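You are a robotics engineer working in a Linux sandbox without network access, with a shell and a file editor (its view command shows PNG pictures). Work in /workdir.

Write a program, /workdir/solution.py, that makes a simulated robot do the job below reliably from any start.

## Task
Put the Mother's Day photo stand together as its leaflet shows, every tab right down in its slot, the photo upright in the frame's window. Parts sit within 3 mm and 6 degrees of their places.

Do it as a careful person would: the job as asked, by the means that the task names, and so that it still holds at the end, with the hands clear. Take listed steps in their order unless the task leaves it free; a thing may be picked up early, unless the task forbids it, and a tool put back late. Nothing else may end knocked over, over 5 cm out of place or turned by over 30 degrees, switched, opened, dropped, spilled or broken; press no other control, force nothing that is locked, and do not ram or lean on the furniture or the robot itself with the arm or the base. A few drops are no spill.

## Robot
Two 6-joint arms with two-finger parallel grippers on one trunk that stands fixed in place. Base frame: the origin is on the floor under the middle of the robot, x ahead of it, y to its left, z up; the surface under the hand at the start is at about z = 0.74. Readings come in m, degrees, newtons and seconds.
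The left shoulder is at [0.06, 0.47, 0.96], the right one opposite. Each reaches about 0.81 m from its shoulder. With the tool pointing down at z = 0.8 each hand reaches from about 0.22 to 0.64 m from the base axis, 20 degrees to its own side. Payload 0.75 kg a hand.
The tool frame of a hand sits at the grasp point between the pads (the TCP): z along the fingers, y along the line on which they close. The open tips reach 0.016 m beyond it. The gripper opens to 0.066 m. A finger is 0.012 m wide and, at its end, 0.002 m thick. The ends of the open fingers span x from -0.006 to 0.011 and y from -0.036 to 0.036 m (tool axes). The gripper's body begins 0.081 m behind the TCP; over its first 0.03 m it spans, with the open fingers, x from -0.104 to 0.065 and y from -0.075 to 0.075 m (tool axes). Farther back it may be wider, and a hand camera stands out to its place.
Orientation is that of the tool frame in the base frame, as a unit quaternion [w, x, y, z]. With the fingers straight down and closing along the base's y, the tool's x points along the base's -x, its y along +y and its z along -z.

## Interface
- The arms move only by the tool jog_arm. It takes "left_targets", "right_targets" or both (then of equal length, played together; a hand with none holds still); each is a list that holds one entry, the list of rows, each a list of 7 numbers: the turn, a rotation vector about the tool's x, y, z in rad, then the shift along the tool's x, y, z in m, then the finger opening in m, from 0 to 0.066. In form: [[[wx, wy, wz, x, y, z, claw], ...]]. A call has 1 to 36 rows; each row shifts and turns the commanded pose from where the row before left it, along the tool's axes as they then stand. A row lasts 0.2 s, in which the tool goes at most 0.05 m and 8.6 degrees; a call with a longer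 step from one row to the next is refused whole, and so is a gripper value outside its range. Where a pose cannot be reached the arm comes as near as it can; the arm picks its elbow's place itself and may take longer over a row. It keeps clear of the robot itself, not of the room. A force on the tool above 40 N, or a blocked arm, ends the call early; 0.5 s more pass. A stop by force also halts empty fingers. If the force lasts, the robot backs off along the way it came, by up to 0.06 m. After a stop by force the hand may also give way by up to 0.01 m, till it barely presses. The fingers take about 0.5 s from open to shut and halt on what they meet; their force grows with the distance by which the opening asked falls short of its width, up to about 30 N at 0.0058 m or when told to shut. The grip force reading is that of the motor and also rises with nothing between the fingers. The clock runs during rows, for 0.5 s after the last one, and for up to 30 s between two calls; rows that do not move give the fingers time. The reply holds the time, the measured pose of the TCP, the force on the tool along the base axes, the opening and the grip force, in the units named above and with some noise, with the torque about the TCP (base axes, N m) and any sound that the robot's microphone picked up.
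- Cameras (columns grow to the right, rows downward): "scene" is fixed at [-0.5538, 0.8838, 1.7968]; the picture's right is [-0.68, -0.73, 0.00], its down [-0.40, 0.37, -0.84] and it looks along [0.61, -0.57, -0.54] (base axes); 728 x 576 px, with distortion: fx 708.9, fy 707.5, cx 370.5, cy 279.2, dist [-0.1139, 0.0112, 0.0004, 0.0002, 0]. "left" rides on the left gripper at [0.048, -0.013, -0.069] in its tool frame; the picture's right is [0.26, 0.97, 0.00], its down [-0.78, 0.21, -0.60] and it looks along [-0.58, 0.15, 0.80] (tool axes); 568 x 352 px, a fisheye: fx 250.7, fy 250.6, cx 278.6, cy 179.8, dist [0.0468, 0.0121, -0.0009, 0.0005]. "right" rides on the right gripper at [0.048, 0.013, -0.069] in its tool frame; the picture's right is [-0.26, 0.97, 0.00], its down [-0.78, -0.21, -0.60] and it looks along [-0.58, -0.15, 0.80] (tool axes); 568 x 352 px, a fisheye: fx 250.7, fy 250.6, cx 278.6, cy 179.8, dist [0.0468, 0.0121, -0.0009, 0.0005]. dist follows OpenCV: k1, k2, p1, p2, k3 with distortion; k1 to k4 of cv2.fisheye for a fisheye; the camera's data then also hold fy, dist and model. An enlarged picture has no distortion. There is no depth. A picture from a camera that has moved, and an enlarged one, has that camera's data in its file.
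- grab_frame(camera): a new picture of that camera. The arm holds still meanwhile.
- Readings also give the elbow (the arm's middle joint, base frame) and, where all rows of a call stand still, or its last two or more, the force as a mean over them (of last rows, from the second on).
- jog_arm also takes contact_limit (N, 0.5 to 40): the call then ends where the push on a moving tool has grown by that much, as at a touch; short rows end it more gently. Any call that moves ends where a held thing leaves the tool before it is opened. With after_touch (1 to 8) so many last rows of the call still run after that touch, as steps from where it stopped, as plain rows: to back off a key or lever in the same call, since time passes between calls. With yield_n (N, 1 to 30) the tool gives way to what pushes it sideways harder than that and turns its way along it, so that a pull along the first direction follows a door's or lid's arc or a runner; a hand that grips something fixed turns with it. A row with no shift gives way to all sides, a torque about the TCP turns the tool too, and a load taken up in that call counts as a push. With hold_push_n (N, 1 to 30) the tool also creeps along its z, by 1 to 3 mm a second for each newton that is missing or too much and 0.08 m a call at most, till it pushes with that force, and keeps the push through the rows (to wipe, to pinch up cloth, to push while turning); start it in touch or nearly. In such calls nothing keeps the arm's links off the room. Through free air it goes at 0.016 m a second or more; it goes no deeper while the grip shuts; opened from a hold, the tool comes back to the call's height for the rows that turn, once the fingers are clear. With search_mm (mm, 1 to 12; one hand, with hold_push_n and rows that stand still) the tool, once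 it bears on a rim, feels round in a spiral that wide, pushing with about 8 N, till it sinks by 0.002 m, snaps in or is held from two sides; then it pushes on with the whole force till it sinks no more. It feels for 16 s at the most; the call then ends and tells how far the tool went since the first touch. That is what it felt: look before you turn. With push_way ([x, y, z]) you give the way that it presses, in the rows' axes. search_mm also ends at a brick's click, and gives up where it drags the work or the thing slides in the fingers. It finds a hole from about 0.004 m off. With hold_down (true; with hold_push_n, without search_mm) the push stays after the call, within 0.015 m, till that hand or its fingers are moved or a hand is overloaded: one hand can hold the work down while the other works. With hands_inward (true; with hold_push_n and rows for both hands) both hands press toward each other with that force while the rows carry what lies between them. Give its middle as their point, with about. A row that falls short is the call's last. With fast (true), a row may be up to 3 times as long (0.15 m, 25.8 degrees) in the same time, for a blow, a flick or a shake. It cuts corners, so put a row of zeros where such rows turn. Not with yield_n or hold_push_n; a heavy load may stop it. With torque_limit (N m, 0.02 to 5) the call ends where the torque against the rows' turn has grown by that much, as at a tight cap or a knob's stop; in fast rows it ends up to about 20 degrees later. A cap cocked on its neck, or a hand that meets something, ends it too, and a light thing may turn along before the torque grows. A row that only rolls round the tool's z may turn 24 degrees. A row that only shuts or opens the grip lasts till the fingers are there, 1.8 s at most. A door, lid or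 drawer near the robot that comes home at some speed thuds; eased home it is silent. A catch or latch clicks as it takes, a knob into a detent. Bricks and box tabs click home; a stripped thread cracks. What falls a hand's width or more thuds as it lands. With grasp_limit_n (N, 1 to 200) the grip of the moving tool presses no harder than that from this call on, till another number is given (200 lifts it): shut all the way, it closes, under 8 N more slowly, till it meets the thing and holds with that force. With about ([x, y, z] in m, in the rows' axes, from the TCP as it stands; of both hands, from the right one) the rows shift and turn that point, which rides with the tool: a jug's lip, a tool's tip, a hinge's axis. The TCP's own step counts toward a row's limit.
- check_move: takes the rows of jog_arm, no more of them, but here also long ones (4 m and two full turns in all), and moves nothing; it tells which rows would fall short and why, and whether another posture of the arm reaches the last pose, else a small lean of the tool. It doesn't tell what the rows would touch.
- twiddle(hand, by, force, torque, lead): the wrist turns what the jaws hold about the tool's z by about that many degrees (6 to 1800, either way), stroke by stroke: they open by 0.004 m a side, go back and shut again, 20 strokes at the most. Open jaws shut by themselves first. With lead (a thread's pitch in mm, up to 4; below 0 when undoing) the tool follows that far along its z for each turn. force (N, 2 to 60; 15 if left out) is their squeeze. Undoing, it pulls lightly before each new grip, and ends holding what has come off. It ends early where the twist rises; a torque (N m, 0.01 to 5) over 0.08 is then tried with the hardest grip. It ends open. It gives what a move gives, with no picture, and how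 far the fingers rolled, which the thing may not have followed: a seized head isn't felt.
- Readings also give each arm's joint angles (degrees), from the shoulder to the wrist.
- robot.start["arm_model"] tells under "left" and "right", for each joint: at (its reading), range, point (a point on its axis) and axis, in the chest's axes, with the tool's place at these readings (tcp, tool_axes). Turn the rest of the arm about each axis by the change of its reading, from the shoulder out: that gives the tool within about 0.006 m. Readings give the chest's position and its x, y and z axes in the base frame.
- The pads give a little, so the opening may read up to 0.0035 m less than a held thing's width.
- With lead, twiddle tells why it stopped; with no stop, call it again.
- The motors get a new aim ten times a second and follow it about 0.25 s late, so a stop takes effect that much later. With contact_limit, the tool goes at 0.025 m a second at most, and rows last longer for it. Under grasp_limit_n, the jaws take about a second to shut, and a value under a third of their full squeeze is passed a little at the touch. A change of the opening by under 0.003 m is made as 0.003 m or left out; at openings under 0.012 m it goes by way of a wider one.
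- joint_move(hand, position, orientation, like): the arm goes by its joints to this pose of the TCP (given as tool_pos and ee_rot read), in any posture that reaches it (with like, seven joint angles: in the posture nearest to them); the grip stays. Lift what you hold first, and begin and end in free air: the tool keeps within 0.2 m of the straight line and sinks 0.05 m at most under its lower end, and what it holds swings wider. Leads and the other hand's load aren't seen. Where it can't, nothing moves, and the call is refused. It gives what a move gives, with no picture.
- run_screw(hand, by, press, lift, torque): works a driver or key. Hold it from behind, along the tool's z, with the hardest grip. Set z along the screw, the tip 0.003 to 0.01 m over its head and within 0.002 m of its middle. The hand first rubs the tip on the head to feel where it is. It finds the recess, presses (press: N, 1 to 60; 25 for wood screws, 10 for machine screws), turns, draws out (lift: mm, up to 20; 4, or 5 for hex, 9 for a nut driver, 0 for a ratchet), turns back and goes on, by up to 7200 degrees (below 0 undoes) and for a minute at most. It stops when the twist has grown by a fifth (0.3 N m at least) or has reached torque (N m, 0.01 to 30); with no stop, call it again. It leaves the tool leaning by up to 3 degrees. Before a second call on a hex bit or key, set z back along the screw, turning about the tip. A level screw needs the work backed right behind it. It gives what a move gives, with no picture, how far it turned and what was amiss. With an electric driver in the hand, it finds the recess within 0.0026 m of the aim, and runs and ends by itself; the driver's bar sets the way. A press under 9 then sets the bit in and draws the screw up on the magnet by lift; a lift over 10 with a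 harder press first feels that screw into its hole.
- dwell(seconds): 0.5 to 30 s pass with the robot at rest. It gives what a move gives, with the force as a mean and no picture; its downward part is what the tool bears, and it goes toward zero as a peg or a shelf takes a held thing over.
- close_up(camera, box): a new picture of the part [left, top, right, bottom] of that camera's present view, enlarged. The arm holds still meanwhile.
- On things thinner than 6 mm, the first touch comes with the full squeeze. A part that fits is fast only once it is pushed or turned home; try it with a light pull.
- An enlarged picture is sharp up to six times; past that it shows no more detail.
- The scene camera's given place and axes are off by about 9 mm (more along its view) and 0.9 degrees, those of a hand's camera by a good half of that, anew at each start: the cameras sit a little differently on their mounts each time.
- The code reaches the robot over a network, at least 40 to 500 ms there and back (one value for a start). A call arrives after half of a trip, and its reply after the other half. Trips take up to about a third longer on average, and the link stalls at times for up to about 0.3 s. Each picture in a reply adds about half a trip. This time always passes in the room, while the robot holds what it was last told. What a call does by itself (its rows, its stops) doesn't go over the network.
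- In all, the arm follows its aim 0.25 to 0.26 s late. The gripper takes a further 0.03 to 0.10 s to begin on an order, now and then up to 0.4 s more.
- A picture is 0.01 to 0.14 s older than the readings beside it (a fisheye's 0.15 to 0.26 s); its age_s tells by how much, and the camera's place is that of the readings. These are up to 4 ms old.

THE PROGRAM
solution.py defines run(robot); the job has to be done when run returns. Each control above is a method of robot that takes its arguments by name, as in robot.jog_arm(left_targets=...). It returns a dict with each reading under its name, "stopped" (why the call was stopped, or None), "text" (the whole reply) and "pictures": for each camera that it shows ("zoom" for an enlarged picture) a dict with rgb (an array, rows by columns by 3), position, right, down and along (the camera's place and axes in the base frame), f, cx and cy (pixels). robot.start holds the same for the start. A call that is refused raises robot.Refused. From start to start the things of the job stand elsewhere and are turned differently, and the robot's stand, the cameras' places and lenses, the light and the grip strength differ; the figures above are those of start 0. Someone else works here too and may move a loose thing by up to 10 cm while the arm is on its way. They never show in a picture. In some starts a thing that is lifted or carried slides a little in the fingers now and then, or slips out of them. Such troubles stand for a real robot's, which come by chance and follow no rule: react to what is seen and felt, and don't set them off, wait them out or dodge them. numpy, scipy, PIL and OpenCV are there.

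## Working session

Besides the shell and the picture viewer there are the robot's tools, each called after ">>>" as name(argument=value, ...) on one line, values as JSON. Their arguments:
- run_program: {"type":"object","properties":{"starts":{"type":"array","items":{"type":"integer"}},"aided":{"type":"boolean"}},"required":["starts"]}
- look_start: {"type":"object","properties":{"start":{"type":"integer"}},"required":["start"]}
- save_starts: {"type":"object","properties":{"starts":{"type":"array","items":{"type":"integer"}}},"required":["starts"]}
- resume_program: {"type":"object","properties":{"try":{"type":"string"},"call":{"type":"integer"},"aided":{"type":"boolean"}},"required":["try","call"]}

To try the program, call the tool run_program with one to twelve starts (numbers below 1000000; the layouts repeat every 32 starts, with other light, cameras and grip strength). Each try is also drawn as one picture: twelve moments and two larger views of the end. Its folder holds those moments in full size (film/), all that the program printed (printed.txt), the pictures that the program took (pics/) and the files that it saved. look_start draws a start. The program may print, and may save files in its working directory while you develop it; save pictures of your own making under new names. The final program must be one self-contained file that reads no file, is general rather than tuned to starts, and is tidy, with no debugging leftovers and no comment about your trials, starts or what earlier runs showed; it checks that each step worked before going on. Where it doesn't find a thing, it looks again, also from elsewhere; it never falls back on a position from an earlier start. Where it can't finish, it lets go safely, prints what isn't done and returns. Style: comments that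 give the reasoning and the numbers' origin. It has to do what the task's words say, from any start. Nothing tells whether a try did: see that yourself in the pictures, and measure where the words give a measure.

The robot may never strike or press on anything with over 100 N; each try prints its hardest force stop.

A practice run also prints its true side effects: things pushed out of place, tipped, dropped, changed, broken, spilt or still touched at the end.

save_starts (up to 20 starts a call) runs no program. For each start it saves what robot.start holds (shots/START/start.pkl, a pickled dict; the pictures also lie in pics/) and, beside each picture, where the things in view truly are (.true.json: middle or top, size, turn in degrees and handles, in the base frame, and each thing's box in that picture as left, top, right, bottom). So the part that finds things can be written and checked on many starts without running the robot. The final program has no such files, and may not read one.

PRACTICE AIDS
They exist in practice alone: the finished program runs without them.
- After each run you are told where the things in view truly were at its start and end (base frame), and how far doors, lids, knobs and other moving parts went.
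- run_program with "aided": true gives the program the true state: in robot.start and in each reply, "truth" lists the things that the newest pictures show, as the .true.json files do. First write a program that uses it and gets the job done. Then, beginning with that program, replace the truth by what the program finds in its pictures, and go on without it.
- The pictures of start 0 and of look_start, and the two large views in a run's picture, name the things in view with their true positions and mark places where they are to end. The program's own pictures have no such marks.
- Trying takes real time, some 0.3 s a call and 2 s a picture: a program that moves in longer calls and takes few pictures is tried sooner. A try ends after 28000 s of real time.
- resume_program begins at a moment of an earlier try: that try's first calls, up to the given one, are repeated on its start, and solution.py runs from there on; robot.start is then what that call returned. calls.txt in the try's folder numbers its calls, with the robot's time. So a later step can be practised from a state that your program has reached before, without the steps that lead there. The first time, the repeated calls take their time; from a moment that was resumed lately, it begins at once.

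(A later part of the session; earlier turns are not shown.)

```bash
cd /workdir && cat src/p0_head.py src/p1_shapes.py
```

```text
"""Puts the Mother's Day photo stand together."""
import functools
import itertools

import cv2
import numpy as np
from scipy.optimize import least_squares
from scipy.spatial import ConvexHull
from scipy.spatial.transform import Rotation

MM = 1e-3
DEG = np.pi / 180
X, Y, Z = np.eye(3)


class Trouble(Exception):
    """A step did not go as it should."""


# ---------------------------------------------------------------- poses

def pose(turn=None, at=(0, 0, 0)):
    """A 4x4 pose from a rotation matrix and a position."""
    out = np.eye(4)
    if turn is not None:
        out[:3, :3] = turn
    out[:3, 3] = at
    return out


def shift(by):
    return pose(None, by)


def rot(vector):
    """The rotation matrix of a rotation vector."""
    return cv2.Rodrigues(np.asarray(vector, float))[0]


def rotvec(turn):
    return Rotation.from_matrix(turn[:3, :3]).as_rotvec()


def motion(step):
    """The pose of a step: a rotation vector, then a shift."""
    return pose(rot(step[:3]), step[3:])


def step_of(frame):
    return np.r_[rotvec(frame), frame[:3, 3]]


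def inv(frame):
    return pose(frame[:3, :3].T, -frame[:3, :3].T @ frame[:3, 3])


def apply(frame, points):
    return np.asarray(points) @ frame[:3, :3].T + frame[:3, 3]


def norm(vectors):
    return np.linalg.norm(vectors, axis=-1)


def unit(vectors):
    return vectors / (norm(vectors)[..., None] + 1e-12)


def spread(degrees, mm):
    """The covariance of a step with these standard deviations."""
    return np.diag(np.r_[np.ones(3) * degrees * DEG, np.ones(3) * mm * MM] ** 2)


def adjoint(frame):
    """Takes a small step given in the frame's axes to the axes that the frame is given in."""
    turn = frame[:3, :3]
    return np.block([[turn, np.zeros((3, 3))], [np.cross(frame[:3, 3], turn.T).T, turn]])


# ---------------------------------------------------------------- shapes

# What the surfaces look like under white light (red, green, blue), read off close-ups.
COLOURS = {
    'unknown': (128, 128, 128), 'mat': (153, 165, 169), 'table': (200, 164, 111), 'wood': (159, 131, 91),
    'mint': (190, 220, 194), 'flutes': (66, 57, 40), 'card': (98, 77, 51), 'teal': (23, 43, 45),
    'red': (135, 52, 50), 'pink': (149, 89, 103), 'navy': (34, 31, 40), 'gold': (116, 87, 34),
    'straw': (169, 149, 105), 'soil': (91, 73, 60), 'box': (116, 113, 106), 'paper': (190, 186, 174),
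    'green': (52, 78, 42)}
PAINT = {name: index for index, name in enumerate(COLOURS)}


class Solid:
    """The convex hull of some points, given in mm. Without a colour it is a hole."""

    def __init__(self, points, colour=None):
        self.points = np.asarray(points, float) * MM
        self.paint = PAINT[colour] if colour else -1
        hull = ConvexHull(self.points)
        self.triangles, self.normals = self.points[hull.simplices], hull.equations[:, :3]
        self.planes = hull.equations[np.unique(hull.equations.round(5), axis=0, return_index=True)[1]]
        self.edges = []
        for face, neighbours in enumerate(hull.neighbors):
            for corner, other in enumerate(neighbours):
                normals = hull.equations[[face, other], :3]
                if other > face and normals[0] @ normals[1] < 0.9999:
                    self.edges.append(np.r_[self.points[np.delete(hull.simplices[face], corner)], normals])


def block(xs, ys, zs, colour=None):
    return Solid(list(itertools.product(xs, ys, zs)), colour)


def span(middle, size):
    return middle - size / 2, middle + size / 2


def plate(thickness, outline, colour=None):
    """A convex outline of (y, z) points, drawn out along x."""
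    return Solid([(x, y, z) for x in span(0, thickness) for y, z in outline], colour)


def mirrored(half):
    return [(side * y, z) for y, z in half for side in (1, -1)]


def circle(radius, sides):
    """A polygon that runs as far outside the circle as inside it."""
    angles = (np.arange(sides) + 0.5) * 2 * np.pi / sides
    return np.c_[np.cos(angles), np.sin(angles)] * radius * 3 / (1 + 2 * np.cos(np.pi / sides))


def lathe(profile, colour=None, sides=16, x=0, y=0):
    """A convex profile of (radius, z) points, turned about z."""
    return Solid([(x + u, y + v, z) for radius, z in profile for u, v in circle(radius, sides)], colour)


class Shape:
    """A union of solids less some holes. `marks` are points along all edges, `pitch` mm apart, and `margin`
    is how many mm other things should keep off the shape."""

    def __init__(self, *parts, pitch=1.5, margin=0):
        self.pitch, self.margin = pitch * MM, margin * MM
        self.solids = [part for part in parts if part.paint >= 0]
        parts = self.solids + [part for part in parts if part.paint < 0]
        self.planes = np.vstack([part.planes for part in parts])
        self.first = np.cumsum([0] + [len(part.planes) for part in parts])
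        self.paints = np.array([solid.paint for solid in self.solids])
        self.corners = np.vstack([solid.points for solid in self.solids])
        self.low, self.high = self.corners.min(0), self.corners.max(0)
        marks = []
        for start, end, *normals in (edge for part in parts for edge in part.edges):
            count = int(np.ceil(norm(end - start) / self.pitch))
            marks += [(start + (end - start) * (i + 0.5) / count, unit(end - start), *normals)
                      for i in range(count)]
        self.marks = np.array(marks)

    def cast(self, origin, rays):
        """Distance, paint and surface normal where each ray first meets the shape."""
        slope = rays @ self.planes[:, :3].T + 1e-12
        meet = -(self.planes[:, :3] @ origin + self.planes[:, 3]) / slope
        enter = np.maximum.reduceat(np.where(slope < 0, meet, -9), self.first[:-1], axis=1)
        leave = np.minimum.reduceat(np.where(slope > 0, meet, 9), self.first[:-1], axis=1)
        count = len(self.solids)
        depth = enter[:, :count]
        for hole in range(count, enter.shape[1]):
            inside = (enter[:, [hole]] - 1e-6 < depth) & (depth < leave[:, [hole]])
            depth = np.where(inside, leave[:, [hole]], depth)
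        depth = np.where((depth > 0) & (depth < leave[:, :count] - 1e-6), depth, 9)
        nearest = depth.min(1)
        face = np.abs(meet - nearest[:, None]).argmin(1)
        facing = -np.sign(slope[np.arange(len(rays)), face])
        return nearest, self.paints[depth.argmin(1)], self.planes[face, :3] * facing[:, None]

    def distance(self, points):
        """A lower bound of each point's distance from the solids."""
        count = len(self.solids)
        planes = self.planes[:self.first[count]]
        return np.maximum.reduceat(points @ planes[:, :3].T + planes[:, 3], self.first[:count], axis=1).min(1)

    def skin(self):
        """Points spread evenly over the surface, two pitches apart, with their normals and paints."""
        points, normals, paints = [], [], []
        for solid in self.solids:
            first, sides = solid.triangles[:, 0], solid.triangles[:, 1:] - solid.triangles[:, :1]
            area = np.cumsum(norm(np.cross(sides[:, 0], sides[:, 1]))) / 2 / (2 * self.pitch) ** 2
            face = np.searchsorted(area, np.arange(0.5, area[-1]))
            share = np.outer(np.arange(len(face)) + 0.5, (0.7549, 0.5698)) % 1  # fills a square evenly
            share = np.where(share.sum(1, keepdims=True) > 1, 1 - share, share)
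            points.append(first[face] + (share[..., None] * sides[face]).sum(1))
            normals.append(solid.normals[face])
            paints += [solid.paint] * len(face)
        points, normals = np.vstack(points), np.vstack(normals)
        outer = self.distance(points + normals * 1e-5) > 0
        return points[outer], normals[outer], np.array(paints)[outer]

    def dots(self):
        """The points by which the shape's distance from others is judged."""
        points = np.r_[self.corners, self.marks[:, 0], self.skin[0]]
        return points[np.unique(points // (2 * self.pitch), axis=0, return_index=True)[1]]


class Body:
    """A shape at a pose in the board's frame."""

    def __init__(self, name, shape, at):
        self.name, self.shape = name, shape
        self.put(at)

    def put(self, at):
        self.pose, corners = at, apply(at, self.shape.corners)
        self.low, self.high = corners.min(0) - self.shape.margin, corners.max(0) + self.shape.margin


def clearance(movers, obstacles, most=0.015):
    """The least gap between two sets of bodies beyond their margins, or `most` if it is wider than that."""
    lows, highs = (np.array([getattr(body, end) for body in obstacles]) for end in ('low', 'high'))
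    for mover in movers:
        for index in np.flatnonzero(np.maximum(lows - mover.high, mover.low - highs).max(1) < most):
            shape = obstacles[index].shape
            margin = mover.shape.margin + shape.margin
            dots = apply(inv(obstacles[index].pose) @ mover.pose, mover.shape.dots)
            outside = np.maximum(shape.low - dots, dots - shape.high).clip(0)
            outside = np.sqrt(outside ** 2 @ np.ones(3))
            near = outside <= max(most + margin, 0)
            if near.any():
                gaps = np.maximum(shape.distance(dots[near]), np.where(outside > 0, outside, -9)[near])
                most = min(most, gaps.min() - margin)
    return most


def cast(bodies, origin, rays):
    """Distance (9 for none), paint, normal and body index of what each ray meets."""
    depth, paint = np.full(len(rays), 9.0), np.zeros(len(rays), int)
    normal, owner = np.zeros((len(rays), 3)), np.full(len(rays), -1)
    for index, body in enumerate(bodies):
        start, local = apply(inv(body.pose), origin), rays @ body.pose[:3, :3] + 1e-12
        low, high = (body.shape.low - start) / local, (body.shape.high - start) / local
        enter = np.maximum(np.minimum(low, high).max(1), 0)
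        near = np.flatnonzero((enter < np.maximum(low, high).min(1)) & (enter < depth))
        if len(near):
            far, paints, normals = body.shape.cast(start, local[near])
            front = far < depth[near]
            hit = near[front]
            depth[hit], paint[hit], owner[hit] = far[front], paints[front], index
            normal[hit] = normals[front] @ body.pose[:3, :3].T
    return depth, paint, normal, owner
```

```bash
cd /workdir && cat src/p2_kit.py
```

```text
# ---------------------------------------------------------------- the kit
# All sizes are the kit's own, in mm, measured in close-ups. The board's frame has its origin on the floor
# under the middle of the slotted base, x toward the leaflet and z up.

TABLE_TOP, MAT_TOP, RACK_TOP, BASE_TOP = 740, 749, 763, 769
TAB = 13

# Middle and size, along x and y.
SLOTS = {
    'strut': (34, 55, 22.45, 7.2), 'frame': (8, 55, 10.95, 60.45), 'dress': (22, -60, 7.15, 26.45),
    'left': (-35, 93, 6.45, 16.45), 'middle': (-35, 56, 6.45, 16.45), 'right': (-35, 19, 6.45, 16.45),
    'planter': (-31, -87, 24.45, 54.45)}
RACKS = [(-5, -265, 30, 200), (70, -335, 60, 34), (85, -235, 34, 80), (85, 265, 34, 150), (0, 265, 30, 110),
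         (-85, 265, 30, 120)]


def slab(x, y, depth, width, zs, colour=None):
    return block(span(x, depth), span(y, width), zs, colour)


def spot(x, y, z):
    return shift(np.array([x, y, z]) * MM)


BASE = Shape(slab(0, 0, 110, 250, (BASE_TOP - 0.02, BASE_TOP), 'mint'),
             slab(0, 0, 110, 250, (MAT_TOP, BASE_TOP - 0.02), 'flutes'),
             *[slab(*slot, (BASE_TOP - TAB, BASE_TOP)) for slot in SLOTS.values()], pitch=2)
BOARD = [Body(name, shape, np.eye(4)) for name, shape in [
    ('base', BASE),
    ('mat', Shape(slab(-40, 0, 340, 760, (MAT_TOP - 0.02, MAT_TOP), 'mat'),
                  slab(-40, 0, 340, 760, (TABLE_TOP, MAT_TOP - 0.02), 'card'), pitch=5)),
    ('rack', Shape(slab(-90, -265, 26, 160, (MAT_TOP, 767), 'wood'), pitch=2.5)),
    *[('rack', Shape(slab(*rack, (MAT_TOP, RACK_TOP), 'wood'), pitch=2.5)) for rack in RACKS]]]
ROOM = [Body('table', Shape(block((-250, 590), (-640, 610), (710, TABLE_TOP), 'table'), pitch=500), np.eye(4)),
        Body('wall', Shape(block((-900, 590), (-740, -640), (0, 2000), 'unknown'), pitch=500, margin=10),
             np.eye(4))]

# The white lines on the mat, 50 mm apart: points on them, and the way they run there.
RULES = tuple(np.array(column) for column in zip(
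    *[(spot(x, y, MAT_TOP)[:3, 3], Y) for x in range(-190, 130, 50) for y in range(-372, 375, 5)],
    *[(spot(x, y, MAT_TOP)[:3, 3], X) for y in range(-350, 380, 50) for x in range(-202, 125, 5)]))

# An A3 sheet that leans on its stand; the origin is the middle of its lower edge.
LEAFLET = Shape(Solid([(x, y, z) for y in (-210, 210) for x, z in ((0, 0), (135, 265), (137, 265), (2, 0))], 'paper'),
                Solid([(x, y, z) for y in (-205, 205) for x, z in ((3, 0), (137, 260), (193, 0))], 'unknown'),
                pitch=8, margin=6)


def tab(depth, width, height, colour, bevel=1.5):
    """A tab with its bevelled end at z = 0."""
    return Solid([(x, y, z) for z, less in ((0, 2 * bevel), (bevel, 0), (height, 0))
                  for x in span(0, depth - less) for y in span(0, width - less)], colour)


def cutout(thickness, colour, *outlines, shoulder=TAB):
    """Flat convex pieces, with z counted from the shoulder above the tab."""
    return [plate(thickness, [(y, z + shoulder) for y, z in outline], colour) for outline in outlines]


def both_sides(outline):
    return [[(side * y, z) for y, z in outline] for side in (1, -1)]


class Grip:
    """The tool's pose in a part's frame, the part's width there, and how much worse than the best grip it is."""

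    def __init__(self, tool, width, cost):
        self.tool, self.width, self.cost = tool, width, cost


class Kind:
    """A kind of part. Its frame has z up, as it stands at last, and the origin at the end that goes in first.

    depth: how far it goes in; carry: how far of that the hand has to lead it; turns: how many turns about z
    leave it the same; squeeze: the grip's force in N; aside: how far before its place it is brought down;
    rests: how it lies on a table, as a tilt about y in degrees and the origin's height;
    holds: where to grip it, as a point, the line on which the fingers close, the width there, how far the tips
    reach past the point, and a cost. The fingers may come from any side round that line."""

    def __init__(self, solids, depth, holds, carry=None, turns=1, squeeze=200, aside=0, rests=()):
        self.shape, self.squeeze = Shape(*solids), squeeze
        self.depth, self.carry, self.aside = depth * MM, (carry or depth) * MM, aside * MM
        self.turns = np.array([pose(rot(Z * 2 * np.pi * i / turns)) for i in range(turns)])
        self.rests = [pose(rot(Y * tilt * DEG), Z * height * MM) for tilt, height in rests]
        self.middle = (self.shape.low + self.shape.high) / 2
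        self.grips = []
        for (point, line, width, past, cost), angle in itertools.product(holds, np.arange(-180, 180, 7.5)):
            along = rot(line * angle * DEG) @ -Z
            for side in (1, -1) if turns == 1 else (1,):
                turn = np.c_[np.cross(side * line, along), side * line, along]
                tool = pose(turn, (np.array(point) + along * past) * MM) @ shift(-FINGERTIP)
                self.grips.append(Grip(tool, width * MM, cost + (angle / 100) ** 2))


def rose(stem, colour, rest):
    return Kind([lathe([(1.1, 0), (2, 2), (2, stem)], 'green', 10), lathe([(2, stem), (9.5, stem + 4.5)], 'green'),
                 lathe([(8.7, stem + 4.5), (10, stem + 18)], colour)], 22,
                [((0, 0, stem + 11), Y, 20, 4, 0)], carry=14, turns=24, squeeze=14, rests=[rest])


FINGERTIP = np.array([2.5, 0, 16]) * MM  # the middle of the fingers' ends, in the tool's frame

STRUT = Kind(
    [tab(22, 6.7, TAB, 'card'),
     Solid([(x, y, z + TAB) for y in span(0, 6.7) for x, z in ((-20, 0), (18, 0), (18, 4), (-12, 85), (-20, 85))],
           'card')],
    TAB, [((-5, 0, 48), Y, 6.7, 5, 0), ((-12, 0, 75), Y, 6.7, 5, 0.4), ((-15, 0, 89), Y, 6.7, 4, 0.7)])
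FRAME = Kind(
    [tab(10.5, 60, TAB, 'teal'), slab(0, 0, 10.5, 113, (TAB, TAB + 150), 'teal'),
     slab(-2.75, 0, 9, 68.5, (TAB + 23, TAB + 127)), slab(0, 0, 3.5, 80.7, (TAB + 14, TAB + 150))],
    TAB, [((0, y, TAB + 138), X, 10.5, 6, abs(y) / 30) for y in (0, -25, 25)], aside=10)
PHOTO = Kind(
    [slab(0, 0, 2.4, 80, (0, 122), 'paper'), slab(-1.2, 0, 0.04, 74, (3, 119), 'unknown')],
    136, [((0, y, 108), X, 2.4, 6, abs(y) / 30) for y in (0, -25, 25)], carry=92)
CREST = Kind(
    [tab(3, 60, 11, 'teal', 1), slab(0, 0, 10.5, 90, (11, 18), 'teal'),
     *cutout(6, 'red', *both_sides([(0, 7), (4.5, 7), *(circle(12, 24) + (11, 30))]), shoulder=11)],
    11, [((0, 0, 35), X, 6, 6, 0), ((0, 15, 42), X, 6, 5, 0.6), ((0, -15, 42), X, 6, 5, 0.6)])
DRESS = Kind(
    [tab(6.7, 26, TAB, 'navy'), lathe([(3, TAB + 158), (3, TAB + 166), (1.8, TAB + 168)], 'wood', 12),
     *cutout(6.7, 'navy', *map(mirrored, (
         [(23, 0), (23, 5), (6.5, 12)], [(6.5, 12), (6.5, 44)],
         [(33.4, 44), (33.3, 57), (31.3, 72), (27, 85), (20.5, 97.5), (12.7, 109)],
         [(12.7, 109), (13.2, 116)], [(13.2, 116), (16.7, 129), (17.7, 136)],
         [(17.7, 136), (22.2, 143), (15, 147.5), (7.3, 150)], [(7.3, 150), (7.3, 158)]))),
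     *[slab(-4.8, 0, 3, width, span(TAB + z, 3.6), 'unknown') for width, z in ((60, 49), (24, 109))]],  # pearls
    TAB, [((0, 0, TAB + 75), X, 6.7, 6, 0), ((0, 0, TAB + 130), X, 6.7, 6, 0.6)])
HAT = Kind(
    [lathe([(21.3, 0), (21.3, 2)], 'straw', 32), lathe([(11, 2), (11, 6)], 'pink'),
     lathe([(10.5, 6), (10.5, 12), (8, 16)], 'straw')],
    10, [((0, 0, 9), Y, 22, 3, 0), ((0, 0, 11), Y, 22, 3, 0.4)], turns=24, squeeze=14, rests=[(0, 0)])
LETTER_M = Kind(
    [tab(6, 16, TAB, 'gold'),
     *cutout(6, 'gold', mirrored([(16, 0), (16, 4)]), *both_sides([(9, 4), (16, 4), (16, 32), (9, 32)]),
             *both_sides([(0, 8.5), (9, 21), (9, 32), (8, 32), (0, 19.5)]))],
    TAB, [((0, 0, TAB + 20), Y, 32, 5, 0), ((0, 0, TAB + 27), Y, 32, 4, 0.3), ((0, 0, TAB + 16), X, 6, 4, 0.2)])
LETTER_O = Kind(
    [tab(6, 16, TAB, 'gold'), *cutout(6, 'gold', mirrored([(16, 0), (16, 4)]), circle(15.25, 32) + (0, 17)),
     *cutout(7, None, circle(1, 24) * (7.5, 8.5) + (0, 17))],
    TAB, [((0, 0, TAB + 17), Y, 30.5, 5, 0), ((0, 0, TAB + 29), X, 6, 5, 0.2)])
PLANTER = Kind(
    [tab(24, 54, 18, 'box'), slab(0, 0, 24, 54, (18, 23), 'pink'), slab(0, 0, 24, 54, (23, 27.98), 'box'),
     slab(0, 0, 24, 54, (27.98, 28), 'soil'), *[lathe([(2.3, 6), (2.3, 28)], None, 12, 0, y) for y in (-17, 0, 17)]],
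    8, [((0, 0, 21), X, 24, 5, 0), ((0, 0, 20), Y, 54, 5, 0.3)], turns=2, squeeze=14, rests=[(0, 0), (90, 12)])
SHORT_ROSE = rose(34, 'pink', (90, 9))
TALL_ROSE = rose(56, 'red', (83, 1.5))


class Part(Body):
    """A part of the kit, with the socket that it belongs in and the one that it is in."""

    def __init__(self, name, kind, home, rack=None):
        super().__init__(name, kind.shape, np.eye(4) if rack is None else spot(*rack))
        self.kind, self.home, self.socket = kind, home, None
        self.racked = self.known = rack is not None

    @property
    def middle(self):
        return apply(self.pose, self.kind.middle)


class Socket:
    """A place for a part: its pose in the host's frame when it is about to go in. Without a host it is a place
    on the mat."""

    def __init__(self, host, at):
        self.host, self.at = host, at

    def pose(self, sunk=0.0):
        return self.host.pose @ self.at @ shift(-Z * sunk) if self.host else shift(-Z * min(sunk, 0)) @ self.at


def slot(name, yaw=0):
    return Socket(BOARD[0], spot(*SLOTS[name][:2], BASE_TOP) @ pose(rot(Z * yaw * DEG)))


def kit():
    """The parts in the leaflet's order. Those that come in a rack stand there as they will in the stand."""
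    racked = RACK_TOP - TAB
    frame = Part('frame', FRAME, slot('frame'), (85, 265, racked))
    dress = Part('dress form', DRESS, slot('dress'), (85, -235, racked))
    planter = Part('planter', PLANTER, slot('planter'))
    pocket = Socket(frame, spot(0, 0, TAB + 150))
    return [Part('strut', STRUT, slot('strut'), (70, -335, racked)),
            frame,
            Part('photo', PHOTO, pocket, (0, 265, MAT_TOP)),
            Part('heart crest', CREST, pocket, (-85, 265, RACK_TOP - 11)),
            dress,
            Part('hat', HAT, Socket(dress, spot(0, 0, TAB + 168))),
            # The O goes first: there is no room for fingers round it between the two Ms.
            Part('letter O', LETTER_O, slot('middle'), (-5, -330, racked)),
            Part('left letter M', LETTER_M, slot('left'), (-5, -265, racked)),
            Part('right letter M', LETTER_M, slot('right'), (-5, -200, racked)),
            planter,
            Part('left short rose', SHORT_ROSE, Socket(planter, spot(0, 17, 28))),
            Part('right short rose', SHORT_ROSE, Socket(planter, spot(0, -17, 28))),
            Part('tall rose', TALL_ROSE, Socket(planter, spot(0, 0, 28)))]
```

```bash
cd /workdir && cat src/p3_vision.py
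```

```text
# ---------------------------------------------------------------- vision

def tone(rgb):
    """Brightness and two hue ratios as logarithms, so that exposure and colour cast only add to them."""
    red, green, blue = np.moveaxis(np.log(np.asarray(rgb, np.float32) + 10), -1, 0)
    return np.stack([(red + green + blue) / 3, red - green, blue - green], -1)


TONES = tone(list(COLOURS.values()))


def mismatch(tones, paint):
    """How unlike the paint the tones are, as a sum of squared deviations. Shade changes brightness much
    and hue little."""
    slack = 0.045 + 0.13 * np.abs(TONES[paint]) + 0.04 * (TONES[paint][..., :1] < 4.3)
    slack[..., 0] = 0.6
    return (((tones - TONES[paint]) / slack) ** 2).sum(-1)


class Picture:
    """An image with its lens."""

    def __init__(self, data):
        self.rgb = np.asarray(data['rgb'], np.float32)
        self.focal = np.array([data['f'], data.get('fy', data['f'])])
        self.centre = np.array([data['cx'], data['cy']])
        self.size = np.array(self.rgb.shape[1::-1])
        self.model = data.get('model')
        self.tint = np.zeros(3, np.float32)
        # The lens as a table from the angle off the axis to the radius in the image.
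        self.angles = np.linspace(0, 1.5 if self.model != 'radial' else 0.9, 3000)
        self.radii = self.angles if self.model == 'fisheye' else np.tan(self.angles)
        if self.model:
            terms = data['dist'][:4 if self.model == 'fisheye' else 2]
            self.radii = self.radii * np.polyval([*terms[::-1], 1], self.radii ** 2)

    def project(self, points):
        off = norm(points[..., :2]) + 1e-12
        radius = np.interp(np.arctan2(off, points[..., 2]), self.angles, self.radii, right=50)
        return points[..., :2] * (radius / off)[..., None] * self.focal + self.centre

    def rays(self, pixels):
        flat = (pixels - self.centre) / self.focal
        angle = np.interp(norm(flat), self.radii, self.angles)[..., None]
        return np.concatenate([unit(flat) * np.sin(angle), np.cos(angle)], -1)

    def shows(self, pixels, border=3):
        inside = ((pixels > border) & (pixels < self.size - 1 - border)).all(-1)
        if self.model == 'fisheye':  # black outside a circle of about 280 px
            inside &= norm(pixels - self.centre) < 278 - border
        return inside

    def sample(self, pixels):
        return cv2.remap(self.rgb, pixels.astype(np.float32), None, cv2.INTER_CUBIC,
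                         borderMode=cv2.BORDER_REPLICATE).clip(0, 255)

    def grid(self, step):
        return np.stack(np.meshgrid(*[np.arange(step // 2, n, step) for n in self.size]), -1).astype(float)


class View:
    """Pictures from one camera pose, and the robot's own parts as they stood then."""

    def __init__(self, pictures, at, robot_parts=()):
        self.pictures, self.pose, self.robot_parts = pictures, at, list(robot_parts)

    def moved(self, by):
        return View(self.pictures, by @ self.pose,
                    [Body(body.name, body.shape, by @ body.pose) for body in self.robot_parts])

    def cast(self, picture, pixels, bodies):
        return cast(list(bodies) + self.robot_parts, self.pose[:3, 3],
                    picture.rays(pixels.reshape(-1, 2)) @ self.pose[:3, :3].T)

    def balance(self, bodies):
        """Takes each picture's exposure and colour cast from the large, known surfaces."""
        for picture in self.pictures:
            pixels = picture.grid(16)
            paint = self.cast(picture, pixels, bodies)[1]
            known = np.isin(paint, [PAINT['mat'], PAINT['table']]) & picture.shows(pixels).ravel()
            if known.sum() > 30:
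                picture.tint = np.median((tone(picture.sample(pixels)).reshape(-1, 3) - TONES[paint])[known], 0)
            else:
                picture.tint = self.pictures[0].tint


class Edges:
    """The edge points of some bodies that a picture should show, and how well the picture matches each of
    them at every offset across its edge."""

    def __init__(self, view, picture, targets, others, reach, spacing):
        self.view, self.picture, self.reach = view, picture, reach
        self.points, self.along, self.owner = self.outline(targets)
        self.keep(picture.shows(self.pixels()), 'points', 'along', 'owner')
        self.start = self.pixels()
        ahead = picture.project(apply(inv(view.pose), self.points + self.along * 1e-4))
        self.across = unit(ahead - self.start)[:, ::-1] * (1, -1)
        self.paints = np.zeros((len(self.points), 2), int)
        self.score = np.zeros((len(self.points), 2 * reach + 1))
        self.offset = self.score.copy()
        if len(self.points):
            self.thin_out(spacing)
            self.keep_visible(list(targets) + [body for body in others if body not in targets])
        if len(self.points):
            self.match()

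    def keep(self, which, *names):
        for name in names or ('points', 'along', 'owner', 'start', 'across', 'paints', 'score', 'offset'):
            setattr(self, name, getattr(self, name)[which])

    def pixels(self, moved=np.eye(4)):
        return self.picture.project(apply(inv(self.view.pose) @ moved, self.points))

    def outline(self, targets):
        """Silhouette edges, and creases that face the camera."""
        points, along, owner = [], [], []
        for index, body in enumerate(targets):
            at, way, one, two = body.shape.marks.transpose(1, 0, 2)
            sight = apply(inv(body.pose), self.view.pose[:3, 3]) - at
            front = (one * sight).sum(1) > 0, (two * sight).sum(1) > 0
            shown = (front[0] != front[1]) | (front[0] & ((one * two).sum(1) < 0.6))
            points.append(apply(body.pose, at[shown]))
            along.append(way[shown] @ body.pose[:3, :3].T)
            owner += [index] * shown.sum()
        return np.vstack(points), np.vstack(along), np.array(owner, int)

    def thin_out(self, spacing):
        """One point for each stretch of an edge; edges that coincide in the picture count once."""
        steep = np.abs(self.across[:, 0]) > 0.707
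        far = norm(self.points - self.view.pose[:3, 3])
        line = (np.cross(self.points, self.along) * np.sign(self.along @ (3.1, 1.7, 1))[:, None] / (0.5 * MM))
        cells = np.c_[np.where(steep, self.start[:, 1], self.start[:, 0]) // spacing, line.round(), steep]
        order = np.argsort(far)
        self.keep(order[np.unique(cells[order], axis=0, return_index=True)[1]])

    def keep_visible(self, bodies):
        """Looks just past each point on both sides: an edge shows where the two sides differ, nothing hides
        the point, and no other edge runs so close that the two blur into one."""
        steps = np.array([-2.5, -0.6, 0.6, 2.5])[:, None, None]
        depth, paint, normal, _ = (found.reshape(4, len(self.points), *found.shape[1:]) for found in
                                   self.view.cast(self.picture, self.start + steps * self.across, bodies))
        far = norm(self.points - self.view.pose[:3, 3])
        slack = 0.7 * MM + 3 * far / self.picture.focal[0]
        bent = (normal[:-1] * normal[1:]).sum(-1) < 0.6
        differ = (paint[1] != paint[2]) | bent[1]
        exposed = (depth[1:3].min(0) > far - 3 * slack) & (np.abs(depth[1:3] - far).min(0) < slack)
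        alone = (paint[0] == paint[1]) & (paint[2] == paint[3])
        self.paints = paint[1:3].T
        self.keep(differ & exposed & alone)

    def profiles(self):
        """The colours along a line across each edge, averaged over a few pixels along the edge."""
        offsets = np.arange(-self.reach - 3, self.reach + 4)
        line = self.start[:, None] + offsets[:, None] * self.across[:, None]
        ahead = self.across[:, None, ::-1] * (1, -1)
        rgb = np.mean([self.picture.sample(line + step * ahead) for step in (-2, -1, 0, 1, 2)], 0)
        return rgb, self.picture.shows(line[:, 3:-3], 2)

    def match(self):
        rgb, shown = self.profiles()
        light = (rgb / 255) ** GAMMA
        slope = norm(light[:, 3:-1] - light[:, 1:-3])
        contrast = norm(rgb[:, 4:-2] - rgb[:, 2:-4]) / (norm(rgb[:, 3:-3]) + 60)
        tones = tone((rgb[:, 1:] + rgb[:, :-1]) / 2) - self.picture.tint
        score = shown * contrast ** 2 / (contrast ** 2 + 0.05 ** 2)
        for side, paint in zip((tones[:, :-5], tones[:, 5:]), self.paints.T[..., None]):
            score *= np.where(paint > 0, 1 / (1 + (mismatch(side, paint) / 10) ** 2), 0.8)
        self.take_peaks(slope, score)

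    def take_peaks(self, response, score):
        """Keeps the score only at the response's peaks, which a parabola places between the pixels."""
        before, here, after = response[:, :-2], response[:, 1:-1], response[:, 2:]
        self.score = score * ((here > before) & (here >= after))
        between = (after - before) / (2 * np.maximum(2 * here - before - after, 1e-9))
        self.offset = np.arange(-self.reach, self.reach + 1) + between.clip(-0.5, 0.5)

    def shifts(self, moved):
        return ((self.pixels(moved) - self.start) * self.across).sum(1)

    def slopes(self, frame, step):
        """How far each point has gone across its edge after a step in the frame, and the derivative of that."""
        moves = [frame @ motion(step + nudge) @ inv(frame) for nudge in np.r_[np.zeros((1, 6)), np.eye(6) * 1e-5]]
        shifts = np.array([self.shifts(moved) for moved in moves])
        return shifts[0], (shifts[1:] - shifts[0]).T / 1e-5


class Rules(Edges):
    """The same for the thin white lines printed on the mat."""

    def outline(self, targets):
        return *RULES, np.zeros(len(RULES[0]), int) - 1

    def keep_visible(self, bodies):
        paint = self.view.cast(self.picture, self.start + np.array([-5, 5])[:, None, None] * self.across, bodies)[1]
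        self.keep((paint.reshape(2, -1) == PAINT['mat']).all(0)
                  & (norm(self.points - self.view.pose[:3, 3]) < self.picture.focal[0] * 1.4 * MM))

    def match(self):
        rgb, shown = self.profiles()
        tones = tone(rgb) - self.picture.tint
        bright = tones[..., 0]
        ridge = (bright[:, 3:-3] - np.maximum(bright[:, :-6], bright[:, 6:])).clip(0)
        plain = 1 / (1 + (mismatch(tones[:, 3:-3], PAINT['mat']) / 6) ** 2)
        self.take_peaks(2 * bright[:, 2:-2] - bright[:, :-4] - bright[:, 4:],
                        0.7 * shown * plain * ridge ** 3 / (ridge ** 3 + 0.03 ** 3))


GAMMA = 1.0


class Fit:
    """Finds the rigid motion of some bodies that lays their edges on those in the views.

    The motion is sought as a step in `frame` with the covariance `prior`. Afterwards `moved` is that motion
    in the board's frame, `info` the inverse covariance that the pictures alone give the step, and `share`
    the part of the expected edge points that was found."""

    def __init__(self, views, targets, others, frame, prior, rules=False, spacing=7):
        self.views, self.targets, self.others, self.frame = views, targets, others, frame
        self.kinds = [Edges, Rules] if rules else [Edges]
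        self.spacing, self.prior = spacing, prior
        self.step, self.info = np.zeros(6), np.zeros((6, 6))
        self.share, self.count, self.found = 0.0, 0, 0.0
        for doubt, widths in ((1, (3, 2, 1.2)), (0, (1.5, 1, 0.7, 0.7))):
            self.gather(doubt)
            if self.count < 8:
                break
            if doubt:
                self.search()
            for width in widths:
                self.refine(width)

    @property
    def moved(self):
        return self.frame @ motion(self.step) @ inv(self.frame)

    def gather(self, doubt):
        """Collects the edges at the present step, looking as far to their sides as the prior asks."""
        self.origin = self.step.copy()
        targets = [Body(body.name, body.shape, self.moved @ body.pose) for body in self.targets]
        others = [body for body in self.others if body not in self.targets]
        sigma = np.sqrt(np.diag(self.prior))
        self.edges = []
        for view in self.views:
            nearest = min(self.targets, key=lambda body: norm(body.pose[:3, 3] - view.pose[:3, 3]))
            far = max(norm(nearest.pose[:3, 3] - view.pose[:3, 3]), 0.08)
            lever = min(norm(apply(nearest.pose, nearest.shape.corners) - self.frame[:3, 3]).max() / far, 1)
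            angle = 2.5 * np.hypot(sigma[:3].max() * lever, sigma[3:].max() / min(far, 0.2))
            for picture, kind in itertools.product(view.pictures, self.kinds):
                reach = int(min(4 + doubt * angle * picture.focal[0], 70))
                self.edges.append(kind(view, picture, targets, others, reach, self.spacing))
        self.edges = [edges for edges in self.edges if len(edges.points)]
        self.count = sum(len(edges.points) for edges in self.edges)

    def slopes(self, edges):
        """The edges were gathered at the step `origin`; this is how they lie at the present one."""
        return edges.slopes(self.frame @ motion(self.origin), step_of(inv(motion(self.origin)) @ motion(self.step)))

    def search(self):
        """Draws steps from the prior, keeps those that match best and draws again round them, ever closer.
        This gets past neighbouring edges, at which a mere descent would stop."""
        random = np.random.default_rng(0)
        stride = self.count // 350 + 1
        slopes = [self.slopes(edges)[1][::stride] for edges in self.edges]
        root = np.linalg.cholesky(self.prior)
        sway = np.vstack(slopes) @ root
        strength, axes = np.linalg.eigh(sway.T @ sway / len(sway))
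        draws = random.normal(size=(2500, 6))
        draws[0] = 0
        for width in np.geomspace(max(np.sqrt(strength.sum()) / 3.5, 1.5), 1.2, 7):
            total = 0
            for edges, slope in zip(self.edges, slopes):
                gaps = np.subtract.outer(*[np.arange(edges.score.shape[1])] * 2)
                near = np.exp(-gaps ** 2 * 2 / width ** 2)
                table = np.pad((edges.score[::stride] ** 4 @ near) ** 0.25, ((0, 0), (1, 1)))
                index = (draws @ (slope @ root).T + edges.reach + 1.5).clip(0, table.shape[1] - 1).astype(int)
                total = total + table[np.arange(len(slope)), index].sum(1)
            best = draws[np.argsort((draws ** 2).sum(1) * 0.004 - total / len(sway))[:30]]
            scatter = np.minimum(0.5 * width / np.sqrt(strength + 1e-9), 0.5)
            draws = np.r_[best, best.repeat(25, 0) + random.normal(size=(750, 6)) * scatter @ axes.T]
        self.step = root @ best[0]

    def refine(self, width):
        """One Gauss-Newton step toward the nearest good edge of each point."""
        info, pull, self.found = np.zeros((6, 6)), np.zeros(6), 0.0
        for edges in self.edges:
            shifts, slope = self.slopes(edges)
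            misses = edges.offset - shifts[:, None]
            scale = max(edges.picture.focal[0] / 500, 1)  # the shapes are no finer in a close-up
            weights = edges.score / (1 + (misses / (width * scale)) ** 2) ** 2
            pick = np.arange(len(shifts)), weights.argmax(1)
            edges.miss, edges.weight = misses[pick], weights[pick]
            edges.hit = (np.abs(edges.miss) < 1.2 * scale) & (edges.score[pick] > 0.15)
            # Neighbouring points err alike, so each counts as good to a pixel only.
            info += slope.T * edges.weight @ slope / scale ** 2
            pull += slope.T @ (edges.weight * edges.miss) / scale ** 2
            self.found += edges.hit.sum()
        stiffness = np.linalg.inv(self.prior)
        self.step = self.step + np.linalg.solve(info + stiffness, pull - stiffness @ self.step)
        self.info, self.share = info, self.found / self.count


class Evidence:
    """For each pixel of a picture, how much better each paint explains it than the known bodies do."""

    def __init__(self, view, picture, bodies):
        self.view, self.picture, self.maps = view, picture, {}
        pixels = picture.grid(4)
        depth, paint = (found.reshape(pixels.shape[:2]) for found in view.cast(picture, pixels, bodies)[:2])
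        self.depth = np.where(picture.shows(pixels), depth, 0)
        self.tones = tone(cv2.GaussianBlur(picture.rgb, None, 0.6)) - picture.tint
        self.known = np.full(self.tones.shape[:2], 99, np.float32)
        for index in np.unique(paint):  # near a border, the paint of either side will do
            near = cv2.resize(cv2.dilate(np.uint8(paint == index), np.ones((3, 3))), tuple(picture.size)) > 0
            self.known[near] = np.minimum(self.known[near], mismatch(self.tones[near], index) if index else -1)

    def odds(self, paint):
        """Logarithmic, and bounded both ways, so that no few pixels decide."""
        if paint not in self.maps:
            likely = np.exp(-mismatch(self.tones, paint) / 2) + 0.02
            self.maps[paint] = np.log(likely / (np.exp(-self.known / 2) + 0.02)) * (self.known >= 0) * bool(paint)
        return self.maps[paint]

    def score(self, shape, poses):
        """The mean odds over the shape's skin, for each of its poses."""
        points, normals, paints = (column[::len(column) // 130 + 1] for column in shape.skin)
        seen = inv(self.view.pose) @ poses
        turns = seen[:, :3, :3].transpose(0, 2, 1)
        points = points @ turns + seen[:, None, :3, 3]
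        far = norm(points)
        column, row = (self.picture.project(points) + 0.5).clip(0, self.picture.size - 4).astype(int).transpose(2, 0, 1)
        weight = -((normals @ turns * points).sum(-1) / far).clip(None, 0)
        weight *= far < self.depth[row // 4, column // 4] * 1.03
        return sum((self.odds(paint)[row[:, paints == paint], column[:, paints == paint]]
                    * weight[:, paints == paint]).sum(1) for paint in set(paints)) * 4 / len(paints)


def lattice(xs, ys, z, yaws):
    """Level poses at all pairings of these places (mm) and turns (degrees)."""
    turns = np.array([pose(rot(Z * yaw * DEG)) for yaw in yaws])
    return (np.array([spot(x, y, z) for x in xs for y in ys])[:, None] @ turns).reshape(-1, 4, 4)


def level_spread(degrees, mm):
    """The covariance of a step for something that stays flat on the table."""
    return spread(np.array([0.01, 0.01, degrees]), np.array([mm, mm, 0.01]))


def find_board(view, parts):
    """The scene camera's view as it stands in the board's frame, or None. The board is found by its colours
    first, and then by its edges."""
    bodies = BOARD + [part for part in parts if part.known]
    poses = lattice(range(320, 650, 15), range(-255, 260, 15), 0, range(-24, 25, 6))
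    for _ in range(3):  # each round knows the colour cast better
        evidence = Evidence(view, view.pictures[0], [Body('table', ROOM[0].shape, shift(X * 0.5))])
        guess = poses[sum(evidence.score(body.shape, poses @ body.pose) for body in bodies
                          if body.name in ('base', 'mat', 'frame')).argmax()]
        seen = view.moved(inv(guess))
        seen.balance(bodies + ROOM)
        fit = Fit([seen], bodies, ROOM, spot(0, 0, MAT_TOP), spread(np.array([1, 1, 3]), 12), spacing=4)
        if fit.share > 0.6:
            return seen.moved(inv(fit.moved))
    return None


def find_leaflet(view, bodies):
    """The leaflet as an obstacle. If its edges aren't found, it is taken to fill all the place behind the mat."""
    poses = lattice(range(120, 280, 10), range(-200, 201, 10), TABLE_TOP, range(-16, 17, 4))
    leaflet = Body('leaflet', LEAFLET, poses[Evidence(view, view.pictures[0], bodies).score(LEAFLET, poses).argmax()])
    fit = Fit([view], [leaflet], bodies, leaflet.pose, level_spread(5, 20), spacing=4)
    if fit.share > 0.6:
        return [Body('leaflet', LEAFLET, fit.moved @ leaflet.pose)]
    return [Body('leaflet', LEAFLET, spot(135, y, TABLE_TOP)) for y in (-120, 120)]
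```

```bash
cd /workdir && cat src/p4_arm.py
```

```text
# ---------------------------------------------------------------- arms
# Link lengths in m, fitted to the joint and tool readings. All joints at zero stretch the arm upward.

UPPER_ARM, FOREARM, WRIST = np.array([0.05955, 0, 0.3]), 0.3, 0.19974
JOINT_AXES = np.array([Z, Y, Y, Z, Y, Z])
JOINT_PLACES = np.array([0 * Z, 0 * Z, UPPER_ARM, FOREARM * Z, 0 * Z, 0 * Z])
# Some degrees inside the joints' ranges, and off the straight elbow and wrist, where the posture could flip.
LOWEST, HIGHEST = np.array([[-110, -70, 28, -170, 10, -171], [110, 68, 165, 170, 121, 171]]) * DEG


def rings(*sections):
    return Solid([(x, y, z) for z, xs, ys in sections for x in xs for y in ys], 'unknown')


# The robot's own parts in mm, from the task's figures and from each hand's pictures of the other.
FINGER_END = Shape(rings((16, (-2.5, 7.5), (0, 2)), (-29, (-15.5, 20.5), (2.5, 20))), pitch=1.5, margin=0.5)
FINGER_ROOT = Shape(rings((-29, (-15.5, 20.5), (2.5, 20)), (-44, (-27, 32), (3, 26)), (-81, (-27, 32), (0, 26))),
                    pitch=4, margin=3)
PALM = Shape(block((-33, 38), (-75, 75), (-115, -81), 'unknown'), block((-40, 40), (-48, 48), (-215, -115), 'unknown'),
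             rings((-135, (-104, -30), (-23, 23)), (-81, (-104, -30), (-23, 23)), (-165, (-50, -30), (-23, 23))),
             block((35, 65), (-30, 30), (-108, -79), 'unknown'), pitch=6, margin=5)
FORE_LINK = Shape(lathe([(38, -20), (42, 320)], 'unknown', 6), pitch=14, margin=8)
UPPER_LINK = Shape(rings((0, (-35, 35), (-40, 40)), (320, (-25, 80), (-40, 40))), pitch=20, margin=8)
DECK = Shape(block((-250, 177), (-610, 610), (700, 835), 'unknown'), pitch=500, margin=15)


def joint_frames(joints):
    links = [pose(rot(axis * angle), place) for axis, place, angle in zip(JOINT_AXES, JOINT_PLACES, joints)]
    return list(itertools.accumulate(links, np.matmul))


def forward(joints):
    """The tool's pose as seen from the shoulder."""
    return joint_frames(joints)[-1] @ shift(Z * WRIST)


def jacobian(joints, frame):
    """The step, in the frame, that a turn of each joint makes."""
    return np.array([adjoint(inv(frame) @ link)[:, :3] @ axis
                     for link, axis in zip(joint_frames(joints), JOINT_AXES)]).T


def inverse(tools):
    """The joints for any number of tool poses; not a number where the wrist is out of reach."""
    wrist = tools[..., :3, 3] - tools[..., :3, 2] * WRIST
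    upper, bend, far = norm(UPPER_ARM), np.arctan2(UPPER_ARM[0], UPPER_ARM[2]), norm(wrist)
    far = np.where((far < upper + FOREARM) & (far > 0.1), far, np.nan)
    waist = np.arctan2(wrist[..., 1], wrist[..., 0])
    shoulder = (np.arctan2(norm(wrist[..., :2]), wrist[..., 2]) - bend
                - np.arccos((upper ** 2 + far ** 2 - FOREARM ** 2) / (2 * upper * far)))
    elbow = np.arccos((far ** 2 - upper ** 2 - FOREARM ** 2) / (2 * upper * FOREARM)) + bend
    outward, pitch = unit(wrist * (1, 1, 0)), (shoulder + elbow)[..., None]
    forearm = np.stack([outward * np.cos(pitch) - Z * np.sin(pitch), np.cross(Z, outward),
                        outward * np.sin(pitch) + Z * np.cos(pitch)], -2)
    rest = forearm @ tools[..., :3, :3]
    return np.stack([waist, shoulder, elbow, np.arctan2(rest[..., 1, 2], rest[..., 0, 2]),
                     np.arccos(rest[..., 2, 2].clip(-1, 1)), np.arctan2(rest[..., 2, 1], -rest[..., 2, 0])], -1)


def leeway(joints):
    """How far the joints are from their nearest limit; below zero where they can't be taken."""
    return np.nan_to_num(np.minimum(joints - LOWEST, HIGHEST - joints).min(-1), nan=-1)


def camera_pose(picture):
    axes = np.c_[picture['right'], picture['down'], picture['along']]
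    return pose(Rotation.from_matrix(axes).as_matrix(), picture['position'])


class Calibration:
    """Where an arm truly is, given its joint readings.

    Each joint reads some degrees off, and the shoulder and the camera sit some mm from their places. These 18
    errors are fitted to all the poses in which the hand's camera has found itself over the board."""

    DOUBT = np.r_[np.array([2, 1.5, 1.5, 3, 3, 3]) * DEG, [0.5 * DEG] * 3, [5 * MM] * 3,
                  [0.4 * DEG] * 3, np.array([25, 25, 4]) * MM]
    SCATTER = spread(0.08, 0.4)  # what the 18 errors leave unexplained

    def __init__(self, shoulder, lens):
        self.given = shoulder, lens
        self.sights = []
        self.cover = np.diag(self.DOUBT ** 2)
        self.take(np.zeros(18))

    def take(self, errors):
        self.errors, self.offsets = errors, errors[:6]
        self.lens, self.shoulder = self.given[1] @ motion(errors[6:12]), self.given[0] @ motion(errors[12:])

    def tool(self, joints):
        return self.shoulder @ forward(joints + self.offsets)

    def camera(self, joints):
        return self.tool(joints) @ self.lens

    def joints(self, tools):
        return inverse(inv(self.shoulder) @ tools) - self.offsets

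    def slopes(self, joints):
        camera = forward(joints + self.offsets) @ self.lens
        return np.c_[jacobian(joints + self.offsets, camera), np.eye(6), adjoint(inv(camera))]

    def doubt(self, joints):
        """The covariance of the camera's pose."""
        slopes = self.slopes(joints)
        return slopes @ self.cover @ slopes.T + self.SCATTER

    def learn(self, joints, camera, info):
        self.sights.append((joints, camera, np.linalg.solve(np.eye(6) + info @ self.SCATTER, info)))
        for wary in (False, True, True):
            stiffness, pull = np.diag(self.DOUBT ** -2), -self.errors / self.DOUBT ** 2
            for joints, camera, weight in self.sights:
                miss, slopes = step_of(inv(self.camera(joints)) @ camera), self.slopes(joints)
                weighted = slopes.T @ weight / (1 + wary * miss @ weight @ miss / 15)
                stiffness, pull = stiffness + weighted @ slopes, pull + weighted @ miss
            self.cover = np.linalg.inv(stiffness)
            self.take(self.errors + self.cover @ pull)


class Drive:
    """Leads an arm's joints to wanted readings.

    Friction leaves each joint short of its command, the shoulder by some 3 degrees when it lifts. So each
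    command is set ahead by the lag expected for the way the joint is going. A Kalman filter learns these lags
    from every free move, along with the commanded pose itself, which the robot doesn't tell."""

    def __init__(self, robot, side):
        self.robot, self.side = robot, side
        self.place = np.array([0.06, 0.47 if side == 'left' else -0.47, 0.96])
        self.read(robot.start)
        self.command, self.opening, self.ways = forward(self.joints), 0.066, np.zeros(6)
        # Each joint's friction, then the sag of shoulder and elbow.
        self.lags = np.array([0.2, 1.4, 0.5, 0.12, 0.25, 0.3, 1.7, 0.55]) * DEG
        self.cover = np.diag(np.r_[[0.6 * DEG] * 3, [5 * MM] * 3, self.lags / 4 + 0.05 * DEG] ** 2)

    def read(self, reply):
        """The joints read to 0.1 degree only, a mm at the tool; the tool's own reading makes them finer."""
        self.reply, self.width = reply, reply[self.side + '_width']
        self.force = np.array(reply[self.side + '_ft_force'])
        signs = (-1, 1, 1, -1, 1, -1) if self.side == 'left' else 1
        joints = np.delete(reply[self.side + '_joint angles'], 2) * signs * DEG
        tool = forward(joints)[:3, 3]
        miss = reply[self.side + '_tool_pos'] - self.place - tool
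        self.joints = joints + np.linalg.pinv(jacobian(joints, shift(tool))[3:]) @ miss

    @staticmethod
    def lag_terms(joints, ways):
        """How much of each of the lags shows in each joint. Those of shoulder and elbow grow with their load."""
        elbow = np.sin(joints[1] + joints[2])
        shoulder = max(0.6 * np.sin(joints[1] + 0.2) + 0.45 * elbow, 0.1)
        loads = np.diag([1, shoulder, elbow, 1, 1, 1])
        return np.c_[-loads * ways, loads[:, 1:3]]

    def follow(self, path, free=True, **options):
        """Takes the joints through these readings, a row for each. `free` says that nothing is touched."""
        aims, last = [], self.joints
        for joints in path:
            if np.any(joints != last):
                self.ways = np.sign(joints - last) * (np.abs(joints - last) > 0.02 * DEG)
            aims.append(joints - self.lag_terms(joints, self.ways) @ self.lags)
            last = joints
        self.send([forward(aim) for aim in aims + aims[-1:] * 2], **options)
        if free:
            self.learn(aims[-1])

    def send(self, commands, **options):
        rows, last = [], self.command
        for command in commands:
            step = step_of(inv(last) @ command)
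            count = int(max(norm(step[:3]) / (8 * DEG), norm(step[3:]) / 0.047)) + 1  # a row's limits
            stages = [motion(step * i / count) for i in range(count + 1)]
            rows += [[*step_of(inv(one) @ two).round(9).tolist(), self.opening] for one, two in zip(stages, stages[1:])]
            last = command
        for first in range(0, len(rows), 36):
            self.read(self.robot.jog_arm(**{self.side + '_targets': [rows[first:first + 36]]}, **options))
            if self.reply['stopped']:
                self.command = forward(self.joints)
                self.cover[:6, :6] += spread(0.3, 3)
                raise Trouble(f"the {self.side} arm stopped: {self.reply['stopped']}")
        self.command = last

    def learn(self, aim):
        to_joints = np.linalg.inv(jacobian(aim, np.eye(4)))
        terms = self.lag_terms(self.joints, self.ways)
        slopes = np.c_[to_joints, terms]
        # The tool comes to rest a mm or so off at random, and a joint at rest may be anywhere in its friction.
        noise = (to_joints @ spread(0, 1) @ to_joints.T
                 + np.diag((0.15 * DEG + self.lags[:6] * (self.ways == 0)) ** 2))
        self.cover += np.diag(np.r_[[0.01 * DEG] * 3, [0.15 * MM] * 3, [0.015 * DEG] * 8] ** 2)
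        gain = self.cover @ slopes.T @ np.linalg.inv(slopes @ self.cover @ slopes.T + noise)
        change = gain @ (self.joints - aim - terms @ self.lags).clip(-2 * DEG, 2 * DEG)
        self.cover -= gain @ slopes @ self.cover
        self.command, self.lags = motion(change[:6]) @ self.command, self.lags + change[6:]

    def set_fingers(self, opening, squeeze=200):
        self.opening = float(min(opening, 0.066))
        self.send([self.command] * 4, grasp_limit_n=squeeze)


class Arm:
    """One arm: its drive, its calibration, its shape, and the part that it holds."""

    def __init__(self, robot, side, board):
        self.robot, self.side, self.drive = robot, side, Drive(robot, side)
        tool = shift(self.drive.place) @ forward(self.drive.joints)
        self.true = Calibration(inv(board) @ shift(self.drive.place),
                                inv(tool) @ camera_pose(robot.start['pictures'][side]))
        self.held, self.hold = None, None  # the part, and its pose in the tool's frame

    @property
    def joints(self):
        return self.drive.joints

    @property
    def tool(self):
        return self.true.tool(self.joints)

    def bodies(self, joints=None, opening=None):
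        joints = self.joints if joints is None else joints
        frames = [self.true.shoulder @ frame for frame in joint_frames(joints + self.true.offsets)]
        return hand_bodies(frames[5] @ shift(Z * WRIST), self.drive.width if opening is None else opening) + [
            Body('forearm', FORE_LINK, frames[2]), Body('upper arm', UPPER_LINK, frames[1])]

    def loaded(self, joints):
        """The same with the part in the fingers."""
        load = [Body('load', self.held.shape, self.true.tool(joints) @ self.hold)] if self.held else []
        return self.bodies(joints) + load

    def reach(self, tools):
        joints = self.true.joints(tools)
        if np.any(leeway(joints) < -4 * DEG):
            raise Trouble(f'the {self.side} arm does not reach there')
        return joints

    def line(self, *tools, step=0.006):
        """The joints, row by row, along straight lines through these poses of the tool."""
        stages, last = [], self.tool
        for tool in tools:
            move = step_of(inv(last) @ tool)
            count = int(max(norm(move[3:]), norm(move[:3]) * 0.15) / step) + 1
            stages += [last @ motion(move * (i + 1) / count) for i in range(count)]
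            stages += stages[-1:] * 2 * (tool is not tools[-1])  # the arm is late; don't cut the corner
            last = tool
        return self.reach(np.array(stages))

    def glide(self, *tools, step=0.006, **options):
        self.drive.follow(self.line(*tools, step=step), **options)

    def travel(self, goal, obstacles):
        """Goes to these joints by a way that is clear of the obstacles."""
        stops = route(self, goal, obstacles)
        path = []
        for start, end in zip(stops, stops[1:]):
            count = int(sweep(start, end) / 0.03) + 3
            path += [start + (end - start) * (1 - np.cos(np.pi * (i + 1) / count)) / 2 for i in range(count)]
        self.drive.follow(path)


def hand_bodies(tool, opening):
    fingers = [tool @ pose(np.diag([side, side, 1]), (FINGERTIP[0] * (1 - side), side * opening / 2, 0))
               for side in (1, -1)]
    return [Body('finger', shape, at) for shape in (FINGER_END, FINGER_ROOT) for at in fingers] + [
        Body('palm', PALM, tool)]


def sweep(start, end):
    """Roughly the longest way that any point of the arm goes between two postures."""
    return norm((end - start) * (0.7, 0.7, 0.5, 0.25, 0.3, 0.2))


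def route(arm, goal, obstacles):
    """Postures between which the joints can run straight. If the direct way is blocked, the arm is raised and
    drawn in at either end, by more and more."""
    ends = arm.joints, goal
    gaps = [clearance(arm.loaded(end), obstacles) - 2 * MM for end in ends]

    def clear(start, end):
        count = int(sweep(start, end) / 0.012) + 2
        for joints in np.random.default_rng(0).permutation(np.linspace(start, end, count)):
            # 15 mm allow for the arm's trailing; less will do close to an end that has less.
            need = min(0.015, *[gap + sweep(joints, end) / 8 for gap, end in zip(gaps, ends)])
            if clearance(arm.loaded(joints), obstacles) < need:
                return False
        return True

    lifts = np.array([(0, -up, fold, 0, 0, 0) for up, fold in (
        (0, 0), (8, 0), (12, 12), (18, 0), (25, 20), (35, 5), (45, 45), (55, 25), (75, 60))]) * DEG

    @functools.cache
    def raised(end, lift):
        joints = (ends[end] + lifts[lift]).clip(LOWEST, HIGHEST) if lift else ends[end]
        return joints if not lift or clear(ends[end], joints) else None

    for first, second in sorted(itertools.product(range(len(lifts)), repeat=2), key=sum):
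        stops = raised(0, first), raised(1, second)
        if stops[0] is not None and stops[1] is not None and clear(*stops):
            return [ends[0]] * bool(first) + list(stops) + [goal] * bool(second)
    raise Trouble(f'the {arm.side} arm has no free way')
```

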